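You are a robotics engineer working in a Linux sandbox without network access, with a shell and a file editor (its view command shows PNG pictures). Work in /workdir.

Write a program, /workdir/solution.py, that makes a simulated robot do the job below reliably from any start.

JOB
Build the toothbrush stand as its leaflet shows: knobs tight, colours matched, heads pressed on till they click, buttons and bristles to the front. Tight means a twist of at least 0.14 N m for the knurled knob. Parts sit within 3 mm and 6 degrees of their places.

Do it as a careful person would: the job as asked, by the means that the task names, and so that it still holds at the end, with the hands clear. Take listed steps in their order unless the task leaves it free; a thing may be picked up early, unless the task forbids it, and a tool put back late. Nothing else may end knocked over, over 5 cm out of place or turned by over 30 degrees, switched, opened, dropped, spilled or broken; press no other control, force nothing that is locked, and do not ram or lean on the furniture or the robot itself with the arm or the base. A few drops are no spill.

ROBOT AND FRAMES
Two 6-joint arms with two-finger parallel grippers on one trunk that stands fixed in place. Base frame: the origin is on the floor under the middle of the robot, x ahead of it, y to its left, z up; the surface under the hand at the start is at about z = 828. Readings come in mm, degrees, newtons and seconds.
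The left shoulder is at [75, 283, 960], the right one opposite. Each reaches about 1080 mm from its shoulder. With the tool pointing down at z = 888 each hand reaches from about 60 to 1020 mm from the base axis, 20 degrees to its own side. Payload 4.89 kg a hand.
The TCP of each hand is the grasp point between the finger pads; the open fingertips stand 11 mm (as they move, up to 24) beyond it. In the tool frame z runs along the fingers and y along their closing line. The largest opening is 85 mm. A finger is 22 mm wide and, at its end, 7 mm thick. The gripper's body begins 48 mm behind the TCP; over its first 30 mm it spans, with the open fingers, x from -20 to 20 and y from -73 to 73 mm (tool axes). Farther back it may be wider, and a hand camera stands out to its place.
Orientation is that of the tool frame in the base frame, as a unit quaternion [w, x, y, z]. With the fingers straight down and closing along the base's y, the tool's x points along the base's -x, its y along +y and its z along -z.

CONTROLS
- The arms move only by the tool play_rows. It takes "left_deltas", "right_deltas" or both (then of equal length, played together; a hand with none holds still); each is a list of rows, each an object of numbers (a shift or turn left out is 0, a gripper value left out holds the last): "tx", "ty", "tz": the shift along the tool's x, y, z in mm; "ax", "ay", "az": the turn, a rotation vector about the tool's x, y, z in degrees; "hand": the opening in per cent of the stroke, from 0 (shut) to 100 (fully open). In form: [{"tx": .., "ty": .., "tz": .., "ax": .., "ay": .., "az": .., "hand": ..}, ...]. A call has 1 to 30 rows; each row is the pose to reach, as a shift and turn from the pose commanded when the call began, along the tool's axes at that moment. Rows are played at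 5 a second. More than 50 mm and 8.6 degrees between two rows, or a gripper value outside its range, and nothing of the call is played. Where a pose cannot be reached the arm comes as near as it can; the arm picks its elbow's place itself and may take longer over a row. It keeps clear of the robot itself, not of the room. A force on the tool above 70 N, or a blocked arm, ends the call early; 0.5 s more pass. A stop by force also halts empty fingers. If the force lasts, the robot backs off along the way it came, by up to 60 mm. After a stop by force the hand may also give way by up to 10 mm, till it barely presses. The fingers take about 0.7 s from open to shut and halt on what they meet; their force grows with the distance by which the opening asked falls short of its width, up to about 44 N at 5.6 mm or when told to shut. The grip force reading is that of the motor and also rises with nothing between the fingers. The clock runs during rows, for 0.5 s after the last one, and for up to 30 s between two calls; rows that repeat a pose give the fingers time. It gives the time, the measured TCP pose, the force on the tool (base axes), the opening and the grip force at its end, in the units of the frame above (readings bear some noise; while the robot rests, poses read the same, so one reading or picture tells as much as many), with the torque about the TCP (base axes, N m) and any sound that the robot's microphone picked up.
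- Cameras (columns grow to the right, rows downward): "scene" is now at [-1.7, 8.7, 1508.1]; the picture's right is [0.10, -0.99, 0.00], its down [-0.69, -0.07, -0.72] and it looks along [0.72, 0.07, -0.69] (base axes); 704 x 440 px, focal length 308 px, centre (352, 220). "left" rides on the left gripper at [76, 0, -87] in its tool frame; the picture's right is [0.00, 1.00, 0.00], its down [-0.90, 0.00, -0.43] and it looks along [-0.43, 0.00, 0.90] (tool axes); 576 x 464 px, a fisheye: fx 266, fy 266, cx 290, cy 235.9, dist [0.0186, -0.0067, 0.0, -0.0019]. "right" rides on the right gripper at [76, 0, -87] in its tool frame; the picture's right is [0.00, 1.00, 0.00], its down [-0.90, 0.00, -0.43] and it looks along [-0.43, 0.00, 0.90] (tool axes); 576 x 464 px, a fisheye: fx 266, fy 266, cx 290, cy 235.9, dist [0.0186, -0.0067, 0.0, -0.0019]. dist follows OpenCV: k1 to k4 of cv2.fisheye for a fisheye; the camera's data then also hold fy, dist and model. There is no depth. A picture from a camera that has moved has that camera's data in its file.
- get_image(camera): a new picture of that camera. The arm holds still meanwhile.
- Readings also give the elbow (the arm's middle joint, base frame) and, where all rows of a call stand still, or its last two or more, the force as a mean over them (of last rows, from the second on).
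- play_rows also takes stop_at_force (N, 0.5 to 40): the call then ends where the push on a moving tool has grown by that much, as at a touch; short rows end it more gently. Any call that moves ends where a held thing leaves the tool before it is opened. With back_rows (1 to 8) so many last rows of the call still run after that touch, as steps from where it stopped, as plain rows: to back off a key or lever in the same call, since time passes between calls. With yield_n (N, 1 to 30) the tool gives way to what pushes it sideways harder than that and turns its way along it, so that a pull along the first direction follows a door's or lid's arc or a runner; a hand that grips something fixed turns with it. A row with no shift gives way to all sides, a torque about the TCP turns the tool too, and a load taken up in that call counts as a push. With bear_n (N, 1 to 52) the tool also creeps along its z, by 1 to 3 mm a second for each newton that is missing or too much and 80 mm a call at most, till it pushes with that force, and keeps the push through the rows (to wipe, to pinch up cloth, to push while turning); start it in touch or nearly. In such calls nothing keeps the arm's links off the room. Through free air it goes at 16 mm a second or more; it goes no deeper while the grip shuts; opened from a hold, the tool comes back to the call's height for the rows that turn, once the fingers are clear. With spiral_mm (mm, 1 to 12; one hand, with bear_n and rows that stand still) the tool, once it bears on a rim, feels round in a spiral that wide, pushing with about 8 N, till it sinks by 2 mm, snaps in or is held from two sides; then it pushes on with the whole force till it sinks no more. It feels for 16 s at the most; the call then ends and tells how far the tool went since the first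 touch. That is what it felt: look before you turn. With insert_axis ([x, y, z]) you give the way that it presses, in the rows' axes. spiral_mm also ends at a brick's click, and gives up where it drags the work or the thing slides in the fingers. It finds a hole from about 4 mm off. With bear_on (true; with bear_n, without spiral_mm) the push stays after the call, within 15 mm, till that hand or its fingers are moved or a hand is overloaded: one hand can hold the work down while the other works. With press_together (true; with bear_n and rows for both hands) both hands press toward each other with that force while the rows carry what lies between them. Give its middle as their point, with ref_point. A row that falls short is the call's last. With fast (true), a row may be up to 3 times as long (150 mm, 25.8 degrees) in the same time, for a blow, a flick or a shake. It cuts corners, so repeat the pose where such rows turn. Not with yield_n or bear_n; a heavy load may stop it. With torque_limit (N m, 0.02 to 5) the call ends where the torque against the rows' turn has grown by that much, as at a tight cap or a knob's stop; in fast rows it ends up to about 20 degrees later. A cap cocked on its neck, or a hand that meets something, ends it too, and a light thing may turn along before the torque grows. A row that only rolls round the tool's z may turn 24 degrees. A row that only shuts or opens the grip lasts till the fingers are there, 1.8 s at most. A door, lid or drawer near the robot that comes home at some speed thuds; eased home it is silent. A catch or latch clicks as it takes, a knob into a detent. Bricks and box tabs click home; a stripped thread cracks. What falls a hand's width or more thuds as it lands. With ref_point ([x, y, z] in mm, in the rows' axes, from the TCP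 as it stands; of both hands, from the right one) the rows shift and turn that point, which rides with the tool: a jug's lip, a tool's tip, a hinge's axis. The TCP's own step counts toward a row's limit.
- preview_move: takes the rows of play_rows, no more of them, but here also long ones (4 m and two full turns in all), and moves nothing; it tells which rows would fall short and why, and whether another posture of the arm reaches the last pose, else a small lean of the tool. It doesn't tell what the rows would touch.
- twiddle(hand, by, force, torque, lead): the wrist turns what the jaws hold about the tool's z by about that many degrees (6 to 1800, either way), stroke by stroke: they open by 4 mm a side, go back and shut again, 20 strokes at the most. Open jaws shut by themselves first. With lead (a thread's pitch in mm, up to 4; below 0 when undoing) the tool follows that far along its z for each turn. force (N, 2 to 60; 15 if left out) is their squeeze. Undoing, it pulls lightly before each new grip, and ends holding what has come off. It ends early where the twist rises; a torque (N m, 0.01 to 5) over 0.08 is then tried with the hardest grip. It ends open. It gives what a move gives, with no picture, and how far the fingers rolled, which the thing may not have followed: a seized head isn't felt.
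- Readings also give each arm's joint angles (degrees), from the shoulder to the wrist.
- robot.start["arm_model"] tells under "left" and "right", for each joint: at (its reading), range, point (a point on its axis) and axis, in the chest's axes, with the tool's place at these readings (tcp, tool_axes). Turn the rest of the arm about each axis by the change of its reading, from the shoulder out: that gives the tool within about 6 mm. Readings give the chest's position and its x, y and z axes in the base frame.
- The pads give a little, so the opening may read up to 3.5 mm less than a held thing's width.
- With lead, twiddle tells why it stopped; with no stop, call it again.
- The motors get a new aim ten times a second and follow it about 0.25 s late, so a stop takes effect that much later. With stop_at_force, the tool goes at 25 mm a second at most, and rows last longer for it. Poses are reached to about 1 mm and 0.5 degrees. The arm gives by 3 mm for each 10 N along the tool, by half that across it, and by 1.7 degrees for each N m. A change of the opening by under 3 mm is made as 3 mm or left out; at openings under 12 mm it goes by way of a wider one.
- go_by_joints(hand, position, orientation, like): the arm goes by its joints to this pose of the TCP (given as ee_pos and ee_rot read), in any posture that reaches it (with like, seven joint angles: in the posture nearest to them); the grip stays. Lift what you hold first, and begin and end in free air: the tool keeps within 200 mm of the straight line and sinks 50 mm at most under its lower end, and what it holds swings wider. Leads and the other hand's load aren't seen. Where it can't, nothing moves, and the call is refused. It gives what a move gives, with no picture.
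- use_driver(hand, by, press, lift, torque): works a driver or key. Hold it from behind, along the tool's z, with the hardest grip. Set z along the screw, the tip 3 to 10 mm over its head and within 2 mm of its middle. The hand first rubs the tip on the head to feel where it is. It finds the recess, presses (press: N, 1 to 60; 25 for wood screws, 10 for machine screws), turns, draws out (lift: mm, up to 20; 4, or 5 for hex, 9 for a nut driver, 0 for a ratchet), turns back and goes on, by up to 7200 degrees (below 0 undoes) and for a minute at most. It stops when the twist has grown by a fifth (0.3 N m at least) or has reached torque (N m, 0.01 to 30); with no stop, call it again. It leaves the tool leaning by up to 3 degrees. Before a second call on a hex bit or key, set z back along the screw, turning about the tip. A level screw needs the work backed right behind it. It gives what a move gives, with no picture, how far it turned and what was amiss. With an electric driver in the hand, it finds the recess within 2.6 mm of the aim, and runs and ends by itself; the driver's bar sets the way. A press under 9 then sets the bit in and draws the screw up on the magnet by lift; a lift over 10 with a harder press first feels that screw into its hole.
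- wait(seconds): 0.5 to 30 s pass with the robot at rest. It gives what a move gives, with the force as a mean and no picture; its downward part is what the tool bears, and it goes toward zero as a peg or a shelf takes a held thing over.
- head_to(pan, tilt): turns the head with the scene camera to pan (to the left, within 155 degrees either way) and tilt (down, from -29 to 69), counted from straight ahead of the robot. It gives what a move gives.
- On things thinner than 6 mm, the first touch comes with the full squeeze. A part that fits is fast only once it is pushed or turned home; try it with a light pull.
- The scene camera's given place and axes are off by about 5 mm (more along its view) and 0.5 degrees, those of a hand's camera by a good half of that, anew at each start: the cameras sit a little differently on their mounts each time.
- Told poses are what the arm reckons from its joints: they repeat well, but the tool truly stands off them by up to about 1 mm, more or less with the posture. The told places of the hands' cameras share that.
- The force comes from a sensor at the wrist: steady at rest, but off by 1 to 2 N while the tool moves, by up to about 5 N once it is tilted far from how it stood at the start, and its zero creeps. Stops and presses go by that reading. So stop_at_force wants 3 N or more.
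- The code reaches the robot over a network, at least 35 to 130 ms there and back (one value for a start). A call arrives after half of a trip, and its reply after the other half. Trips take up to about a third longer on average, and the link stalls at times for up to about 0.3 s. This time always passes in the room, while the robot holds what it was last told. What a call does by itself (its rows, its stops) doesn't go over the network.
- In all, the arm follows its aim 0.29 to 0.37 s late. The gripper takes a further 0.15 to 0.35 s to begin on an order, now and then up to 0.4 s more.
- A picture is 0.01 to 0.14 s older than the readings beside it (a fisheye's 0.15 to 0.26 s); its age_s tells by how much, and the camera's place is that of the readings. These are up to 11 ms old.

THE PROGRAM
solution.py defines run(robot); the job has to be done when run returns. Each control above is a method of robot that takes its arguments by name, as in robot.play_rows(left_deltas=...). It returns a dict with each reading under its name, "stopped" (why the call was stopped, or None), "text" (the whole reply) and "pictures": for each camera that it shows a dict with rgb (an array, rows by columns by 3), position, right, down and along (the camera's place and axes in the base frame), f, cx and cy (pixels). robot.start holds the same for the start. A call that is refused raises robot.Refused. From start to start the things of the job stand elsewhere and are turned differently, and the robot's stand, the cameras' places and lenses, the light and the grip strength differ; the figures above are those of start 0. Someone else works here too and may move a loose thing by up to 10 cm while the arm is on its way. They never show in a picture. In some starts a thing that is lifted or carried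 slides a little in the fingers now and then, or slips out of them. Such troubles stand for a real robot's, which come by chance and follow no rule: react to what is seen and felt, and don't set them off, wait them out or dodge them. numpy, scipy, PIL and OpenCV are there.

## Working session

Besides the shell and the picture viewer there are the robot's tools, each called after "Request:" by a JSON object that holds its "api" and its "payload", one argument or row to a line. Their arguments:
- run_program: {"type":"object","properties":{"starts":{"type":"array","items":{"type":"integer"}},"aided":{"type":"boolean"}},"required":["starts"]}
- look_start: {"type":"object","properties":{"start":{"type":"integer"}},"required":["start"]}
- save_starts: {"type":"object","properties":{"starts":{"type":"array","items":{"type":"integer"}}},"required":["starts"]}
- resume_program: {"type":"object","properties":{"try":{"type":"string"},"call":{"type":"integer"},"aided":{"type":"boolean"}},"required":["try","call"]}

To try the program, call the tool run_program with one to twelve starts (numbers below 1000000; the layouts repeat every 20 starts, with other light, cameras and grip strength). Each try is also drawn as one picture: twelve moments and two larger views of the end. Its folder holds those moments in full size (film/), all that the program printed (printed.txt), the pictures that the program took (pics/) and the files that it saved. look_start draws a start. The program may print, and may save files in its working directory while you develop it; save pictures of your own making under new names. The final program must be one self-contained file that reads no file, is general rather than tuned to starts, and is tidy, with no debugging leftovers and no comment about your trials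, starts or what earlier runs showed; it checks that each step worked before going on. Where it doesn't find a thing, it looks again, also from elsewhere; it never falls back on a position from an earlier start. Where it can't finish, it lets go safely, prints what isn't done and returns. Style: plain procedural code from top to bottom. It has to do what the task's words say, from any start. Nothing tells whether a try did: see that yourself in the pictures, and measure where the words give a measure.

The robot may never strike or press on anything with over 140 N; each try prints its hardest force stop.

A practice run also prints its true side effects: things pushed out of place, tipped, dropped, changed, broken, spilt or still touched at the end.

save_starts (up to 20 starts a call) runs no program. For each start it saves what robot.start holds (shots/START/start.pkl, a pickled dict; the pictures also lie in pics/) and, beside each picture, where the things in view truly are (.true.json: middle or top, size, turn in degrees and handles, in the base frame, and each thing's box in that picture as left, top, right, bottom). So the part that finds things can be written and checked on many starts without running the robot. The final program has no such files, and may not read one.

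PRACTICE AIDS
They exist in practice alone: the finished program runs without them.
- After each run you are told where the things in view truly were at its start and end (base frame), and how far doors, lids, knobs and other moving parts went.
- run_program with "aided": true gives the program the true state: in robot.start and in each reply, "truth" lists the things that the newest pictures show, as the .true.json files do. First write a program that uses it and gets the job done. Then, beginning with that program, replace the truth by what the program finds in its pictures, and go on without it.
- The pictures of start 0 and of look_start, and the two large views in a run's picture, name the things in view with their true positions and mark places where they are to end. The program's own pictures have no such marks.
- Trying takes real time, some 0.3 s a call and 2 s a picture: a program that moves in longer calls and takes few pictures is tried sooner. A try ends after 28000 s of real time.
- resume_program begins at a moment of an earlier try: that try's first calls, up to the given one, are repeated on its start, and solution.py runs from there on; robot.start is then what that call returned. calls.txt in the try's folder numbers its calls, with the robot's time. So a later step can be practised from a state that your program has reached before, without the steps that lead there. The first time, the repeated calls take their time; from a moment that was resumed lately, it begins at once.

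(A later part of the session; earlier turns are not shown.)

```bash
cd /workdir && cat src/f_find.py src/g_survey.py
```

```text
# ---------------------------------------------------------------- finding the parts

def blend(views, grid, name):
    """How well the named colour fits at the grid's points, averaged over the views that see them."""
    total, seen = 0.03, 0.1
    for view in views:
        free = sample(view, grid, "free")
        total, seen = total + sample(view, grid, name) * free, seen + free
    return smooth(total / seen, 1)


def floor_grid(centre, spread, cell):
    grid = level_grid(centre, spread, spread, cell)
    grid[..., 2] = floor_under(grid)
    return grid


def peaks(grid, score, apart, least):
    """The best few places on a grid, some way apart."""
    score, found = score.copy(), []
    while len(found) < 6 and score.max() > least:
        found.append((grid.reshape(-1, 3)[score.argmax()].copy(), score.max()))
        score[np.linalg.norm((grid - found[-1][0])[..., :2], axis=2) < apart] = -1
    return found


def spot_tray(views, near, colour):
    """A tray of the given colour."""
    grid = level_grid(np.r_[near[:2], state["table"] + TRAY_RIM - 4], 270, 300, 3.0)
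    inside = blend(views, grid, colour)
    outside = 1 - inside
    rim = [(sign * TRAY_HALF[0], across, sign, 0) for sign in (-1, 1) for across in (-80, -50, -20, 10, 30)]
    rim += [(along, -TRAY_HALF[1], 0, -1) for along in range(-105, 106, 30)]
    probes = [(layer, along + out * x, across + out * y)
              for along, across, x, y in rim for layer, out in ((inside, -7), (outside, 6))]
    at, yaw, score = match(grid, probes, range(-120, -59, 2))
    return {"at": np.r_[at[:2], state["table"]], "yaw": yaw} if score > 0.7 else None


def bare_reach(views, point, way, least):
    """How far from a point the counter, followed from some way off, stays bare in a direction."""
    grid = level_grid(np.array([least + 54.0, 0, 0]), 54, 70, 2.0)
    bare = blend(views, point + grid @ yaw_axes(way).T, "wood").mean(1)
    return grid[np.argmax(np.r_[bare[:-1] < 0.7, True]), 0, 0] - 3


def spot_plate(views, near, spread):
    """Where the plate may be if it lies level, its foot as high as the given point."""
    grid = level_grid(near + UP * SIZE["plate"][1], spread + 130, spread + 130, 2.5)
    wood = blend(views, grid, "bamboo")
    bare = 1 - wood
    probes = [(wood, along, across) for along in (-115, -92, -45, 0, 45, 92, 115) for across in (-19, 19)]
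    probes += [(bare, along, across) for along in (-92, -30, 30, 92) for across in (-31, 31)]
    probes += [(bare, along, across) for along in (-127, 127) + DISCS for across in (-4, 4)]
    at, yaw, score = match(grid, probes, range(-180, 0, 3))
    return [(at - UP * SIZE["plate"][1], yaw_axes(yaw))] if score > 0.6 else []


def body_likeness(views, part, feet, axis):
    """How well a handle, head or beaker with its foot at each of the points fits the views."""
    profile = np.array(PROFILE[part["kind"]])
    colour = part.get("colour", "teal")
    heights = {"handle": (35, 55, 108, 122), "head": (4, 14, 26), "beaker": (8, 42, 78)}[part["kind"]]
    total, seen = 0.0, 0.3
    for view in views:
        for height in heights:
            centres = feet + height * axis
            aside = unit(np.cross(axis, centres - view["place"]))
            inner, outer = 0.5 * np.interp(height, *profile.T) * aside, (SIZE[part["kind"]][0] + 5) * aside
            fit = sum(sample(view, centres + side * inner, colour) - 0.7 * sample(view, centres + side * outer, colour)
                      for side in (-1, 1)) / 2
            free = sample(view, centres, "free")
            total, seen = total + fit * free, seen + free
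    return smooth(total / seen, 1)


def top_likeness(views, kind, feet):
    """How well the top of a spacer, knob or beaker with its foot at each of the points fits the views.

    A steel top is brighter than the tray, and less colourful than the counter.
    """
    cell = feet[1, 0, 0] - feet[0, 0, 0]
    inner, outer = {"spacer": (3.9, 7.8), "knob": (-1, 9.7), "beaker": (23.5, 28.0)}[kind]
    radii = np.linalg.norm(level_grid(np.zeros(3), round(outer + 3), round(outer + 3), cell), axis=2)
    pattern = (np.clip(outer - radii + 0.5, 0, 1) * np.clip(radii - inner + 0.5, 0, 1)).astype(np.float32)
    pattern -= pattern.mean()
    tops, total, seen = feet + UP * SIZE[kind][1], 0.01, 0.04
    for view in views:
        free, rgb = sample(view, tops, "free"), sample(view, tops)
        if kind == "beaker":
            marks = [rgb[..., 1] * sample(view, tops, "teal")]
        else:
            marks = [rgb.min(2), np.clip(0.6 - 1.2 * np.ptp(rgb, axis=2), 0, 1) ** 2]
        total, seen = total + np.sqrt(np.clip(marks, 0, 0.75)) * free, seen + free
    scores = []
    for layer in total / seen:
        picture = np.pad(layer.astype(np.float32), len(pattern) // 2, mode="edge")
        contrast = cv2.matchTemplate(picture, pattern, cv2.TM_CCORR) / (pattern ** 2).sum()
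        scores.append(cv2.matchTemplate(picture, pattern, cv2.TM_CCOEFF_NORMED) * np.clip(contrast / 0.12, 0, 1))
    return np.where(floor_under(feet) == state["table"] + TRAY_FLOOR, scores[0], np.max(scores, 0))


def ruled_out(part, at, axes):
    """Whether the part, put there, would be inside something else or where it was twice sought in vain.

    The light tray and the things at the back of the counter are too easily taken for steel parts.
    """
    points = at + np.outer((0.5, 0.75), axes[:, 2]) * SIZE[part["kind"]][1]
    if part["kind"] in ("spacer", "knob") and (distances(points, tray_block("right")[None]).min() < 12
                                               or points[0, 0] > state["edge"] + BARE_DEPTH):
        return True
    return (distances(points, obstacles([part])).min() < -2
            or sum(np.linalg.norm(points[0] - miss) < 8 for miss in part.get("missed", ())) > 1)


def spot_upright(views, part, near, spread, perches):
    """Where the part may stand, on the floor or at any of the given heights above it; the likeliest place first."""
    kind, found = part["kind"], []
    slim = kind in ("handle", "head")
    for perch in perches:
        feet = floor_grid(near, spread + SIZE[kind][0] + 4, 2.0 if slim else 1.0) + UP * perch
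        likeness = body_likeness(views, part, feet, UP) if slim else top_likeness(views, kind, feet)
        found += peaks(feet, likeness, SIZE[kind][0] + 5, 0.25 if kind in PROFILE else 0.4)
    axes = yaw_axes(yaw_of(part) if "axes" in part else -90.0)
    return [(foot, axes) for foot, _ in sorted(found, key=lambda peak: -peak[1])]


def find_upright(views, part, near, spread, perches=(0,)):
    """Looks for the part standing near a point; notes where it is and returns whether it was found."""
    kind = part["kind"]
    if kind == "plate":
        guesses = spot_plate(views, near, spread)
        play = (8, 8, 15, 8, 8, 5) if part.get("fallen") and len(views) > 1 else (8, 8, 5, 0.3, 0.3, 5)
    else:
        guesses = spot_upright(views, part, near, spread, perches)
        play = (8, 8, 4, 6, 6, 0) if kind == "beaker" and part.get("fallen") else (8, 8, 4 * (len(perches) > 1), 0, 0, 0)
    steel, lost = kind in ("spacer", "knob"), part.get("lost")
    fits = [fit_outline(views, outline_of(dict(part, axes=axes)), at, axes, play, (3, 1.5) if steel else (8, 4, 2))
            for at, axes in guesses]
    least = {"spacer": 0.6, "knob": 0.52, "head": 0.52}.get(kind, 0.4) if lost else 0.4
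    fits = [fit for fit in fits if fit[2] > least and not ruled_out(part, *fit[:2])]
    if fits:
        if lost or "at" in part:
            fits.sort(key=lambda fit: 0.01 * np.linalg.norm(fit[0] - part.get("at", fit[0])) - fit[2])
        at, axes, _, _ = fits[0]
        if kind != "plate" and at[2] < floor_under(at) + 3:
            at[2] = floor_under(at)
        part.update(at=at, axes=axes)
    return bool(fits)


def find_standing(views, part, near, spread):
    """Looks for the part near a point, where it may also have come to rest on a rim or on the stand."""
    if part["kind"] == "plate":
        return any(find_upright(views, part, np.r_[near[:2], state["table"] + height], spread) for height in (12, 88))
    return find_upright(views, part, near, spread, (0, 7, 14))


def streak_likeness(layers, kind, direction):
    """How well the streaky shine of a spacer or knob that lies that way fits each view's layers at each point."""
    length, half = SIZE[kind][1], {"spacer": 5.0, "knob": 7.5}[kind]
    offsets = level_grid(np.zeros(3), length // 2 + 14, length // 2 + 14, 1.0) @ yaw_axes(direction)
    along, across = np.abs(offsets[..., 0]), np.abs(offsets[..., 1])
    zones = [(along < length / 2 - 1) & (across < half) & (side * offsets[..., 1] >= 0) & (end * offsets[..., 0] >= 0)
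             for side in (-1, 1) for end in (-1, 1)]
    zones.append((np.abs(along - length / 2 - 9) < 4) & (across < half))
    zones.append((along < length / 2) & (np.abs(across - half - 9) < 2))
    c, s, _ = heading(direction)
    total, seen = 0.0, 0.3
    for slope_x, slope_y, grey, free in layers:
        crosswise, lengthwise = np.minimum(np.abs([slope_y * c - slope_x * s, slope_x * c + slope_y * s]) / 0.12, 1)
        total, seen = total + (crosswise - 1.5 * lengthwise) * grey * free, seen + free
    means = [cv2.filter2D((total / seen).astype(np.float32), -1, (zone / zone.sum()).astype(np.float32)) for zone in zones]
    return np.min(means[:4], 0) - np.maximum(np.max(means[4:], 0), 0)


def spot_lying(views, part, near, spread):
    """Where the part may lie on its side: its middle and the way its axis points."""
    kind = part["kind"]
    radius, length = SIZE[kind]
    grid = floor_grid(near, spread + length / 2, 2.0 if kind in PROFILE else 1.0) + UP * radius
    if kind not in PROFILE:
        layers = []
        for view in views:
            slopes = np.gradient(smooth(np.sqrt(np.clip(sample(view, grid).mean(2), 0, 1)), 0.6))
            layers.append((*slopes, sample(view, grid, "grey"), sample(view, grid, "free")))
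        directions = np.arange(0, 180, 6 if kind == "spacer" else 10)
        scores = np.array([streak_likeness(layers, kind, direction) for direction in directions])
        ways = directions[scores.argmax(0)].ravel()
        return [(at, ways[np.linalg.norm(grid - at, axis=2).argmin()], score)
                for at, score in peaks(grid, scores.max(0), length, 0.13)]
    heights, radii = np.array(PROFILE[kind]).T
    inside = blend(views, grid, part.get("colour", "teal"))
    outside = 1 - inside
    probes = [(outside, height - length / 2, across) for height in (-7, heights[-1] + 12) for across in (-3, 0, 3)]
    for height in np.linspace(4, heights[-1] - 4, 7):
        for side in (-1, 1):
            radius = np.interp(height, heights, radii)
            probes.append((inside, height - length / 2, side * 0.5 * radius))
            probes.append((outside, height - length / 2, side * (radius + 5)))
    found = []
    for _ in range(3):
        at, direction, score = match(grid, probes, range(0, 360, 6))
        if score < 0.68:
            break
        found.append((at, direction, score))
        inside[np.linalg.norm((grid - at)[..., :2], axis=2) < length / 2] = 0
    return found


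def find_lying(views, part, near, spread):
    """Looks for the part lying near a point; notes where it is and returns whether it was found."""
    kind = part["kind"]
    length, found = SIZE[kind][1], []
    guesses = spot_lying(views, part, near, spread) if kind != "plate" else []
    if kind in PROFILE and "at" in part and not upright(part):
        guesses.insert(0, (middle_of(part), bearing(part["axes"][:, 2]), 1.0))
    for middle, direction, _ in guesses:
        axes = lying_axes(direction)
        fits = [(middle - axes[:, 2] * length / 2, axes, 1.0, 0)]
        if kind in PROFILE:
            other_end = fits[0][0] + axes[:, 2] * (PROFILE[kind][-1][0] + 2), lying_axes(direction + 180)
            fits = [fit_outline(views, outline_of(dict(part, axes=axes)), *guess, (8, 8, 6, 10, 10, 10), (8, 5, 3, 1.5))
                    for guess in (fits[0][:2], other_end)]
        found.append(max(fits, key=lambda fit: fit[3]))
    found = [fit for fit in found if fit[2] > 0.45 and not ruled_out(part, *fit[:2])]
    if found:
        at, axes, _, _ = max(found, key=lambda fit: fit[2])
        part.update(at=at, axes=axes)
    return bool(found)


def end_darkness(views, part, height):
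    """How dark the middle of one end of a part looks, from 0 to 1; middling if no view shows that end."""
    outward = part["axes"][:, 2] * (1 if height else -1)
    centre = part["at"] + height * part["axes"][:, 2]
    points = circle(centre, 0.15 * SIZE[part["kind"]][0], 8, part["axes"])[0][None]
    around = circle(centre, 0.65 * SIZE[part["kind"]][0], 16, part["axes"])[0][None]
    if part["kind"] == "beaker":
        around = circle(middle_of(part), SIZE["beaker"][0], 16, part["axes"])[0][None]
    shares = [sample(view, points).mean() / (np.median(sample(view, around).mean(2)) + 0.02) for view in views
              if unit(view["place"] - centre) @ outward > 0.3 and sample(view, points, "free").min() > 0.5]
    return 1 - min(np.median(shares), 1) if shares else 0.3


def bristle_yaw(views, part):
    """The yaw of an upright head, from its blue bristles or, if glare bleaches them, from the shape of its brush."""
    ways = np.array([heading(angle) for angle in range(0, 360, 2)])
    grid = part["at"] + np.array([60, 61.5, 63])[:, None, None] * UP + 10 * ways
    total, seen = 0.0, 0.2
    for view in views:
        weight = sample(view, grid, "free") * np.clip(4 * (unit(view["place"] - grid) * ways).sum(2) - 0.6, 0, 1)
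        total, seen = total + (sample(view, grid, "bristle") * weight).sum(0), seen + weight.sum(0)
    share = total / seen
    score = np.mean([np.roll(share, step) for step in range(-9, 10)], 0) - np.mean(
        [np.roll(share, side * step) for step in range(14, 24) for side in (-1, 1)], 0)
    if score.max() < 0.15:
        fits = [fit_outline(views, brush_outline, part["at"], yaw_axes(yaw), (1, 1, 1, 0, 0, 12), (2, 1.2))
                for yaw in range(0, 360, 15)]
        return bearing(max(fits, key=lambda fit: fit[3])[1][:, 0])
    steps = score.argmax() + np.arange(-15, 16)
    weights = np.maximum(share[steps % 180] - 0.25 * score.max(), 0)
    return wrap(2 * (weights @ steps) / weights.sum() + 90)


def label_yaw(views, part):
    """The yaw of an upright handle; None if the views do not show its button and label."""
    def outline(*seen):
        return [limbs(*seen, PROFILE["handle"], 66) + (part["colour"], None)] + label_outline(*seen)

    best, most = None, 20
    for view, turn in itertools.product(views, range(-45, 46, 15)):
        sight = unit(view["place"] - middle_of(part))
        if sight[2] < 0.92:
            at, axes, _, _ = fit_outline([view], outline, part["at"], yaw_axes(bearing(sight) + 90 + turn),
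                                         (1.5, 1.5, 1.5, 0.5, 0.5, 15), (2.5, 2, 1.2))
            count = fit_outline([view], label_outline, at, axes, np.zeros(6), (1.2,))[3]
            if count > most and -axes[:, 1] @ heading(bearing(sight)) > 0.6:
                best, most = bearing(axes[:, 0]), count
    return best


# ---------------------------------------------------------------- surveying

CALIBRATION_LOOKS = ((0, 0, 170), (0, -28, 140), (70, 0, 115), (100, 22, 120),
                     (0, 12, 115), (-70, 25, 120), (-120, 0, 115), (-40, -15, 125))
TRAY_LOOKS = {"left": ((0, 0, 150), (70, 0, 150), (-20, -20, 170)),
              "right": ((0, -20, 190), (40, -30, 170), (-40, -30, 170))}
SEARCH_LOOKS = ((0, -15, 200), (65, 0, 180), (-50, -20, 180))
SEAT_LOOKS = ((40, -20, 120), (-40, -20, 120))
CLOSE_LOOKS = ((135, -25, 120), (45, -25, 120), (0, 10, 110), (-45, -25, 120), (-135, -25, 120))


def find_base():
    """Finds the base roughly, with the head's camera or else with a hand's."""
    base = spot_base(make_view(state["robot"].start["pictures"]["scene"]))
    for hand, sideways in (("right", 0), ("left", 0), ("right", -200), ("left", 200)):
        if base is None:
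            base = spot_base(look_around(hand, (720, sideways, state["table"]), ((0, 0, 330),))[0])
    if base is None:
        raise Trouble("the base was not found")
    state["base"] = base


def calibrate(hand):
    """Looks at the discs from many sides to find the camera's true place on the hand."""
    for _ in range(3):
        views = look_around(hand, on_base(0), CALIBRATION_LOOKS[:1])
        state["base"] = spot_base(views[0]) or state["base"]
        if fit_mount(hand, views + look_around(hand, on_base(0), CALIBRATION_LOOKS[1:])):
            return
    raise Trouble("the base could not be measured")


def survey_tray(hand, colour, parts):
    """Finds the tray on the hand's side of the base, and the parts in it."""
    views, tray = [], None
    for aside, ahead in ((280, 0), (340, -90), (220, 90)):
        if tray is None:
            point = on_base(36) + (ahead, SIDE[hand] * aside, 0)
            views += look_around(hand, point, ((0, -10, 270),))
            tray = spot_tray(views, point, colour)
    if tray is None:
        raise Trouble("the %s tray was not found" % hand)
    state["trays"][hand] = tray
    if hand == "left":
        tray["room"] = bare_reach(views, tray["at"], tray["yaw"] + 180, TRAY_HALF[0] + 16)
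        state["edge"] = tray["at"][0] - bare_reach(views, tray["at"], 180, TRAY_HALF[1] + 12)
    views = look_around(hand, tray["at"] + UP * (10 if hand == "left" else 60), TRAY_LOOKS[hand])
    for part in parts:
        near = tray["at"] + UP * (TRAY_RIM if part["kind"] == "plate" else 0)
        part["last seen"] = near
        part["lost"] = not find_upright(views, part, near, 140)
        if part["kind"] in HOLDERS and not part["lost"]:
            state["holders"].append(post(part["at"], *HOLDERS[part["kind"]]))


def face_by_row(parts):
    """Handles and heads that stand in a row in their tray face across that row."""
    standing = [part for part in parts if "at" in part]
    tray = yaw_axes(state["trays"]["right"]["yaw"])
    slopes = []
    for first, second in itertools.combinations(standing, 2):
        along, across, _ = (first["at"] - second["at"]) @ tray
        if first["kind"] == second["kind"] and abs(across) < 0.1 * abs(along):
            slopes.append(np.degrees(np.arctan(across / along)))
    for part in standing:
        part["axes"] = tray @ yaw_axes(np.median(slopes) if slopes else 0.0)


def survey():
    """Calibrates both hands' cameras on the base and finds the trays and all the parts."""
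    brushes = parts_of("handle") + parts_of("head")
    others = [part for kind in ("plate", "beaker", "spacer", "knob") for part in parts_of(kind)]
    find_base()
    calibrate("right")
    survey_tray("right", "grey", brushes)
    face_by_row(brushes)
    calibrate("left")
    survey_tray("left", "black", others)
    for part in state["parts"]:
        if part["lost"]:
            search(part)


def nearer_hand(point):
    spare = {hand: arm_shape(hand, make_pose(np.r_[point[:2], state["table"] + 200], 0))[0] for hand in state["mount"]}
    return state["working"] if spare[state["working"]] > 60 else max(spare, key=spare.get)


def examine(part):
    """Looks at a roughly found part from all round: just where it is, which end is which, where it faces."""
    kind, middle = part["kind"], middle_of(part)
    views, blocks = look_around(nearer_hand(middle), middle, CLOSE_LOOKS), obstacles([part])
    views = [view for view in views if distances(np.linspace(view["place"], middle + 8 * UP, 60), blocks).min() > 0] or views
    if not (find_standing(views, part, middle, 25) or find_lying(views, part, middle, 25)):
        part.setdefault("missed", []).append(middle)
        return False
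    if kind == "knob" or (kind == "beaker" and not upright(part)):
        foot, top = (end_darkness(views, part, height) for height in (0, SIZE[kind][1]))
        if (top > foot) == (kind == "knob"):
            turn_over(part)
    moved = part.get("fallen") or np.linalg.norm(part["at"] - part["last seen"]) > 4
    if kind in ("handle", "head") and upright(part) and moved:
        yaw = (label_yaw if kind == "handle" else bristle_yaw)(views, part)
        part["axes"] = part["axes"] if yaw is None else yaw_axes(yaw)
    return True


def search(part):
    """Looks for a part where it was last seen, then all over the work area; returns whether it was found."""
    last = part["last seen"] = part.pop("at", part["last seen"])
    sweep = [on_base(36) + (ahead, aside, 0) for ahead in (-140, 90) for aside in (-460, -230, 0, 230, 420)]
    points = [last] + sorted(sweep, key=lambda point: np.linalg.norm(point - last))
    points.insert(3, last)
    for point in points:
        point = np.r_[point[:2], state["table"] + 40]
        try:
            views = look_around(nearer_hand(point), point, SEARCH_LOOKS)
            if any(find(views, part, point, 150) and examine(part) for find in (find_standing, find_lying)):
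                part.update(lost=False, fallen=not upright(part))
                return True
        except Trouble as trouble:
            print("Looking elsewhere:", trouble)
        part.pop("at", None)
    return False


def follow_stand(views, guesses=()):
    """Measures the stand anew, from where it was and from any guesses; returns whether the views showed it."""
    base = state["base"]
    before = base["at"], yaw_axes(base["yaw"])
    fits = [fit_outline(views, stand_outline, *guess, (8, 8, 0, 0, 0, 3), (6, 3, 1.5)) for guess in (before, *guesses)]
    at, axes, _, count = max(fits, key=lambda fit: fit[3])
    if count < 45:
        return False
    base["at"], base["yaw"] = at, bearing(axes[:, 0])
    for part in state["parts"]:
        if part.get("placed"):
            part["at"] = at + axes @ before[1].T @ (part["at"] - before[0])
            part["axes"] = axes @ before[1].T @ part["axes"]
    return True


def locate_stand(hand):
    """Looks for the stand from farther off, in case it has been moved; returns the views taken."""
    views, level = [], UP * SEAT["plate"][0]
    for yaw in (0, 50, -50):
        views += look_around(hand, on_base(36) + level + (30, 0, 0), ((yaw, -20, 170),))
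        if parts_of("plate", placed=True):
            ends = heading(state["base"]["yaw"])
            guesses = [(at - level, yaw_axes(bearing(axes[:, 0] * (axes[:, 0] @ ends))))
                       for at, axes in spot_plate(views, on_base(0) + level, 110)]
        else:
            guesses = [(base["at"], yaw_axes(base["yaw"])) for base in [spot_base(views[-1])] if base]
        if follow_stand(views, guesses):
            break
    return views
```

```bash
cd /workdir && cat src/h_plan.py src/j_main.py src/dev.txt
```

```text
# ---------------------------------------------------------------- choosing a grip
# A grip is the foot and the axes of a part in the tool frame. A target is the point where the
# foot is to end, how far above it the way down begins, the yaws allowed (None: any) and the
# part's lean (0: it stands; 90 either way: it lies, and the yaws are the tool's).

def wide(part):
    """The opening with which the fingers pass the part."""
    usual = 14 if part["kind"] in ("handle", "head") else 18
    return GRASP[part["kind"]][2] + (9 if part.get("cramped") else usual)


def grasps(part):
    """The poses from which the part could be taken, each with how awkward it is."""
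    kind, at, axes = part["kind"], part["at"], part["axes"]
    height, depth, width = GRASP[kind]
    radius, length = SIZE[kind]
    lying = abs(axes[2, 2]) < 0.7
    if kind == "plate":
        options = [((along, 0, height), abs(along) / 40, bearing(way * axes[:, 0]),
                    tilt - np.degrees(np.arcsin(way * axes[2, 0])))
                   for along in (0, -45, 45, -70, 70) for way in (-1, 1) for tilt in (0, -10, 10)]
    elif upright(part):
        row = yaw_of(part) if kind == "head" else rim_through(part)  # the fingers have to close along this
        yaws = yaw_of(part) + np.arange(0, 360, 15) if row is None else (row - 90, row + 90)
        tilts = (0, -10, 10, -20, 20, -30, 30, -38) + (38, 46) * part.get("cramped", False)
        options = [((0, 0, height), 0, yaw, tilt) for tilt in tilts for yaw in yaws]
    elif lying:
        options = [((0, 0, height), number, bearing(way * axes[:, 2]), tilt) for way in (-1, 1)
                   for number, height in enumerate(FALLEN_GRASPS[kind]) for tilt in range(-35, 56, 10)]
    else:
        options = [((0, 0, length - height), 0, yaw, tilt) for yaw in range(0, 360, 30) for tilt in (-35, 55)]
    beyond = fingertip(width) - depth if kind == "plate" or upright(part) else 2.0
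    floor = floor_under(middle_of(part))
    asides = (0, -5, 5) if part.get("cramped") else (0,)  # how far off the pads' middle the part may be
    for offset, cost, yaw, tilt in options:
        point = at + axes @ offset
        corner = beyond * np.cos(np.radians(tilt)) + 11 * abs(np.sin(np.radians(tilt)))
        point[2] = corner + max(floor + 2.5, point[2] - (3 + 0.45 * radius if lying else corner))
        for yaw, aside in itertools.product(wrap(yaw) + np.array([-360, 0, 360]), asides):
            if abs(yaw) < 200:
                pose = make_pose(point + aside * heading(yaw), yaw, tilt)
                pose[:3] -= (fingertip(width) - beyond) * tool_axes(pose)[:, 2]
                yield pose, cost + (not lying) * abs(tilt) / 15 + (yaw / 100) ** 2 + abs(aside) / 5


def grip_at(part, place, axes):
    return axes.T @ (part["at"] - place), axes.T @ part["axes"]


def pose_for(grip, foot, yaw, lean=0.0):
    """The pose with that yaw in which the gripped part stands upright, or leans, with its foot at the point."""
    offset, axes = grip
    pose = make_pose(foot, yaw, wrap(np.degrees(np.arctan2(axes[0, 2], -axes[2, 2])) + lean))
    pose[:3] -= tool_axes(pose) @ offset
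    return pose


def tool_yaws(grip, yaws):
    """The tool's yaws that give the gripped part one of the yaws allowed."""
    if yaws is None:
        return np.arange(-180.0, 181.0, 15.0)
    own = bearing(tool_axes(pose_for(grip, np.zeros(3), 0)) @ grip[1][:, 0])
    options = np.add.outer(wrap(np.array(yaws) - own), (-360, 0, 360)).ravel()
    return options[np.abs(options) < 200]


def rating(hand, pose, rise, balls, blocks):
    """What it costs in reach, room and tilt to come down on a pose; infinite if it can't be done."""
    spare = min(arm_shape(hand, pose)[0], arm_shape(hand, raised(pose, rise))[0])
    if abs(pose[4]) > 70 or spare < 2 or clearance(hand, pose, balls, blocks)[1] < 1.5:
        return np.inf
    gap = min(clearance(hand, raised(pose, height), balls, blocks)[1] for height in (12, 40))
    return np.inf if gap < 3 else max(0, 25 - spare) / 15 + max(0, 14 - gap) / 3 + (pose[4] / 42) ** 2


def clear_height(part, pose):
    """How far above a grasp the fingertips are clear of the part's top."""
    radius, height = SIZE[part["kind"]]
    top = middle_of(part)[2] + max(height / 2 * abs(part["axes"][2, 2]), radius)
    return max(30.0, top + 42 - pose[2])


def best_placing(hand, part, grip, targets, blocks, start_yaw, limit=np.inf):
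    """The cheapest way to bring a gripped part to one of the targets: cost, target, tool yaw."""
    best = (limit, None, None)
    for number, (foot, rise, yaws, lean) in enumerate(targets):
        balls = gripper_shape(wide(part))
        if lean:
            balls = np.r_[balls, load_shape(dict(part, grip=grip))]
        options = [(0.15 * number + (yaw / 100) ** 2 + abs(yaw - start_yaw) / 200, yaw)
                   for yaw in (yaws if lean else tool_yaws(grip, yaws))]
        for cost, yaw in sorted(options):
            if cost < best[0]:
                cost += rating(hand, pose_for(grip, foot, yaw, lean), rise + 12, balls, blocks)
                best = min(best, (cost, targets[number], yaw), key=lambda option: option[0])
    return best


def times_tried(part, pose):
    """How often the part has been reached for in much this way."""
    return sum(np.linalg.norm(pose[:3] - tried[:3]) < 12 and abs(wrap(2 * (pose[3] - tried[3]))) < 50
               and abs(pose[4] - tried[4]) < 15 for tried in part.get("tried", ()))


def choose_grip(part, targets):
    """The best hand, grasp pose, target and yaw at the target; None if there is no way."""
    blocks = obstacles([part])
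    options = [(cost + 0.8 * (hand != state["working"]) + 3 * times_tried(part, pose), hand, pose)
               for pose, cost in grasps(part) for hand in state["mount"]]
    best, plan, hopeless = np.inf, None, set()
    for cost, hand, pose in sorted(options, key=lambda option: option[0]):
        if cost >= best:
            break
        if (hand, pose[4]) in hopeless:
            continue
        cost += rating(hand, pose, clear_height(part, pose), gripper_shape(wide(part)), blocks)
        if cost < best:
            grip = grip_at(part, pose[:3], tool_axes(pose))
            more, target, yaw = best_placing(hand, part, grip, targets, blocks, pose[3], best - cost)
            if target is not None:
                best, plan = cost + more, (hand, pose, target, yaw)
            elif plan is None and part["kind"] in ("spacer", "knob", "beaker") and upright(part):
                hopeless.add((hand, pose[4]))
    return plan


def pressing_pose(hand, point):
    """Where the hand's shut fingers can hold the tray down, as near the point as may be."""
    blocks = obstacles()
    spots = level_grid(point, 140, 140, 10.0).reshape(-1, 3)
    spots[:, 2] = floor_under(spots)
    spots = spots[(spots[:, 2] == state["table"] + TRAY_FLOOR) & (distances(spots + UP * 16, blocks).min(0) > 12)]
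    for spot in sorted(spots, key=lambda spot: np.linalg.norm(spot - point)):
        outward = bearing(spot - state["shoulder"][hand])
        for tilt, turn in itertools.product((0, -20, -35, -43, -50), (0, -15, 15)):
            pose = make_pose(spot + UP * (4 - 11 * np.sin(np.radians(tilt))), outward + turn, tilt)
            pose[:3] -= fingertip(0) * tool_axes(pose)[:, 2]
            if rating(hand, pose, 40, gripper_shape(0), blocks) < np.inf:
                return pose
    raise Trouble("there is no way to hold the tray down")


def seat_target(part):
    """The part's place on the stand."""
    kind, yaw = part["kind"], state["base"]["yaw"]
    height, entry = SEAT[kind]
    yaws = {"plate": (yaw, yaw + 180), "handle": (yaw,), "head": (yaw,)}.get(kind)
    return on_base(part["along"], height), entry, yaws, 0


def free_spots(part, reach):
    """Places on the counter or in the dark tray for a part that reaches so far to either side, each with its merit."""
    left, right = (state["trays"][hand]["at"] for hand in ("left", "right"))
    blocks = np.r_[obstacles([part]), [tray_block("right")]]
    spots = level_grid((left + right) / 2 - (40, 0, 0), 80, 400, 20.0).reshape(-1, 3)
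    spots[:, 2] = floor_under(spots)
    spots = spots[spots[:, 2] < state["table"] + TRAY_FLOOR + 1]
    points = (spots[:, None] + np.linspace(-reach, reach, 7)).reshape(-1, 3)
    room, inside = (gaps.reshape(-1, 7).min(1) - SIZE[part["kind"]][0]
                    for gaps in (room_at(points, blocks), points[:, 0] - state["edge"]))
    merit = np.minimum(room, 45) + np.minimum(inside, 45) - 0.08 * np.abs(spots[:, 1])
    return [(merit[number], spots[number]) for number in np.flatnonzero((room > 12) & (inside > 15))]


def standing_targets(part):
    """Free places where the part can be stood, to be taken up again in another way."""
    spots = []
    for _, spot in sorted(free_spots(part, np.zeros(3)), key=lambda option: -option[0]):
        if len(spots) < 8 and all(np.linalg.norm(spot - taken) > 35 for taken in spots):
            spots.append(spot)
    return [(spot, 15.0, None, 0) for spot in spots]


def lying_targets(part):
    """Free places where the part can be laid so that a hand can then take it from its top end and stand it up."""
    (radius, length), blocks, targets = SIZE[part["kind"]], obstacles([part]), []
    options = [(merit - 20 * heading(way)[0], spot, way) for way in range(90, 271, 30)
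               for merit, spot in free_spots(part, heading(way) * (length / 2 - 0.5 * radius))]
    for _, spot, way in sorted(options, key=lambda option: -option[0])[:80]:
        laid = dict(part, at=spot + UP * radius - heading(way) * length / 2, axes=lying_axes(way), cramped=False)
        steep = [pose for pose, cost in grasps(laid) if tool_axes(pose)[:, 2] @ heading(way) < -0.5]
        if len(targets) < 24 and any(rating(hand, pose, 40, gripper_shape(wide(laid)), blocks) < np.inf
                                     for pose in steep[:10] for hand in SIDE):
            targets += [(laid["at"] + UP * 4, 15.0, (wrap(way + 90 - lean),), lean) for lean in (-90, 90)]
    return targets


# ---------------------------------------------------------------- the job

def begin(robot):
    state.clear()
    start, hands = robot.start, ("left", "right")
    parts = [{"kind": kind} for kind in ("spacer", "spacer", "plate", "knob", "knob")]
    parts += [{"kind": kind, "colour": colour} for kind in ("handle", "head") for colour in COLOURS]
    state.update(robot=robot, reply=start, parts=parts + [{"kind": "beaker"}], shapes={}, trays={}, holders=[], busy=[],
                 table=828.0, working=None, mount={hand: np.zeros(6) for hand in hands},
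                 shoulder={hand: np.add(start["chest position"], start["arm_model"][hand]["point"][0]) for hand in hands})


def awkwardness(part):
    """Orders like parts: the one that is easier to get at is taken first."""
    if part["lost"]:
        return np.inf
    blocks, balls = obstacles([part]), gripper_shape(wide(part))
    room = max((clearance("left", pose, balls, blocks)[1] for pose, _ in grasps(part) if abs(pose[4]) < 5), default=0)
    return 100 * (rim_through(part) is not None) - min(room, 8) - 0.001 * part["at"][0]


def build():
    """The leaflet's steps. What rests on a part that is missing is left out."""
    survey()
    rods = sorted(RODS, key=lambda along: -on_base(along)[1])
    for kind, places in (("spacer", rods), ("plate", [0.0]), ("knob", rods)):
        for along, part in zip(places, sorted(parts_of(kind), key=awkwardness)):
            install(part, along)
            if not part.get("placed"):
                return
    discs = sorted(zip(DISCS, state["base"]["colours"]), key=lambda disc: -on_base(disc[0])[1])
    for along, colour in discs:
        install(parts_of("handle", colour=colour)[0], along)
    for along, colour in discs:
        if parts_of("handle", colour=colour, placed=True):
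            install(parts_of("head", colour=colour)[0], along)
    install(parts_of("beaker")[0], RING)


def withdraw():
    """Puts down what is still held and takes the hand out of the way."""
    for part in state["parts"]:
        if part.get("held"):
            shift(part["held"], UP * (state["table"] - in_hand(part)[2]), stop_at_force=4)
            let_go(part)
    park(state["working"])


def run(robot):
    begin(robot)
    for stage in (build, withdraw):
        try:
            stage()
        except Exception as trouble:  # whatever went wrong, the hands are to be left empty and clear
            print("Stopped:", trouble)
    missing = [name_of(part) for part in state["parts"] if not part.get("done")]
    print("Not done: " + ", ".join(missing) if missing else "The stand is built.")


import pickle,inspect as _insp,time as _time
OUT=open('out.txt','w'); KEPT=[]; FITS=[]
def say(*a): _print(f"{state['reply']['time']:6.1f}",*a,file=OUT); OUT.flush()
def r1(x,n=1): return np.round(np.asarray(x,float),n).tolist()
def dump(): pickle.dump(dict(views=KEPT,truth=state['robot'].start.get('truth'),mount=state['mount'],trays=state['trays'],table=state['table']),open('data.pkl','wb'))
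def look(camera):
    r=state["robot"].get_image(camera=camera); picture=r["pictures"][camera]; state['LT']=r.get('truth')
    v=make_view(picture) if camera == "scene" else hand_view(camera, picture)
    k={a:b for a,b in v.items() if a not in('rgb','free')}
    k.update(png=cv2.imencode('.png',picture['rgb'],[cv2.IMWRITE_PNG_COMPRESSION,1])[1],free=np.packbits(v['free']>0),truth=r.get('truth'),hand=camera,time=state['reply']['time'],
             tag='/'.join(f.function for f in _insp.stack(0)[1:3]),part=state.get('DEVPART'),parts=pickle.loads(pickle.dumps(state['parts'])),base=dict(state.get('base',{})))
    KEPT.append(k); return v
def true_of(part):
    c=[t for t in (state.get('LT') or []) if part['kind'] in t['name'] and part.get('colour','') in t['name'] and 'tray' not in t['name']]
    if not c or 'at' not in part: return ''
    mid=part['at']+part['axes'][:,2]*SIZE[part['kind']][1]/2
    t=min(c,key=lambda t:np.linalg.norm(t['centre']-mid))
    return f"err {r1(mid-t['centre'])} yaw {wrap(yaw_of(part)-t['yaw']):.1f} lean {np.degrees(np.arccos(min(1,part['axes'][2,2]))):.1f}/{t['tilt']}"
def fits():
    s=' '.join(f'{a:.2f}({b})' for a,b in (FITS if len(FITS)<7 else FITS[:3]+FITS[-3:])); FITS.clear(); return s
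def hook(name,after):
    f=globals()[name]
    def g(*a,**k):
        try: r=f(*a,**k)
        except Trouble as e: say('  !',name,e,fits()); raise
        after(r,*a,**k); return r
    globals()[name]=g
def status(h): return f"{r1(pose_of(h))} F={r1(force_on(h))} op={opening_of(h):.1f}"
def _call(r,name,**k):
    extra=[l for l in r['text'].split('\n') if l and not any(l.startswith(p) for p in('time','left_','right_','chest','head ','truth','left joints allow','right joints allow'))]
    extra=[l for l in extra if 'changed by as much as was asked' not in l]
    if extra: say('    >',name,extra)
    if name=='twiddle': say('    twiddled',status(k['hand']),r[k['hand']+'_ft_torque'])
hook('call',_call)
LAST=[None]
hook('fit_outline',lambda r,*a,**k:(FITS.append((r[2],r[3])),LAST.__setitem__(0,r[0])))
hook('fit_mount',lambda r,h,v:(FITS.clear(),say('mount',h,r,r1(state['mount'][h],2),r1(state['base']['at']),round(state['base']['yaw'],2))))
hook('spot_tray',lambda r,*a:say('tray',r and (r1(r['at']),r['yaw'])))
hook('find_upright',lambda r,v,p,*a:say(' find',name_of(p),r,r1(p.get('at',0)),true_of(p),fits(),f'v{len(KEPT)-1}'))
hook('measure_grip',lambda r,v,p:say(' grip',r1(p['grip'][0]),true_of(p),fits(),f'v{len(KEPT)-1}'))
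hook('follow_stand',lambda r,*a:say(' stand',r,r1(state['base']['at']),round(state['base']['yaw'],2),fits()))
hook('inspect',lambda r,v,p:say(' inspect',name_of(p),p['placed'],p['done'],r1(p['at']-seat_target(p)[0]),true_of(p),'z',round(LAST[0][2]-seat_target(p)[0][2],1),fits(),f'v{len(KEPT)-1}'))
hook('aim',lambda r,v,p:p['kind']=='head' and say(' aim',r1(r-seat_target(p)[0]),fits()))
hook('find_lying',lambda r,v,p,*a:say(' lying',name_of(p),r,r1(p.get('at',0)),r1(p['axes'][:,2],2) if r else '',true_of(p),fits(),f'v{len(KEPT)-1}'))
hook('examine',lambda r,p:say(' examined',r,true_of(p),r1(p['axes'][:,2],2)))
hook('choose_grip',lambda r,p,t:say(' plan',r and (r[0],r1(r[1],0),round(r[3]),r1(r[2][0],0),r[2][3])))
hook('poise',lambda r,p,f,*a:say(' poise miss',r1(f-in_hand(p)),status(p['held'])))
hook('feel_down',lambda r,p,l,f:say(' down',f,'N left',round(r,1),status(p['held'])))
hook('take',lambda r,h,*a:say(' took',r,status(h)))
hook('roll',lambda r,h,by,**k:k and say('  roll',round(by),status(h),r[h+'_ft_torque'],r[h+'_gripper_force']))
hook('press_head',lambda r,p:say(' pressed',status(p['held'])))
hook('label_yaw',lambda r,v,p:(FITS.clear(),say(' label',None if r is None else round(wrap(r-state['base']['yaw']),1),true_of(dict(p,axes=yaw_axes(r or 0))),f'v{len(KEPT)-1}')))
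hook('bristle_yaw',lambda r,v,p:say(' facing',r,true_of(dict(p,axes=yaw_axes(r or 0)))))
hook('travel',lambda r,*a,**k:None)
_print=print
def print(*a,**k):
    if not k: say('PRINT',*a)
    if isinstance(a[-1],Exception) and not isinstance(a[-1],Trouble): say('BUG',''.join(__import__('traceback').format_exception(a[-1])))
    _print(*a,**k)
_install=install
def install(part,along):
    state['DEVPART']=[p is part for p in state['parts']].index(True); say('INSTALL',name_of(part),along,f'cpu {_time.process_time():.0f}'); _install(part,along); dump()
_recover=recover
def recover(part): say('RECOVER',status(state['working'])); _recover(part)
_run=run
def run(robot):
    try: _run(robot); say('END')
    finally: dump()
```

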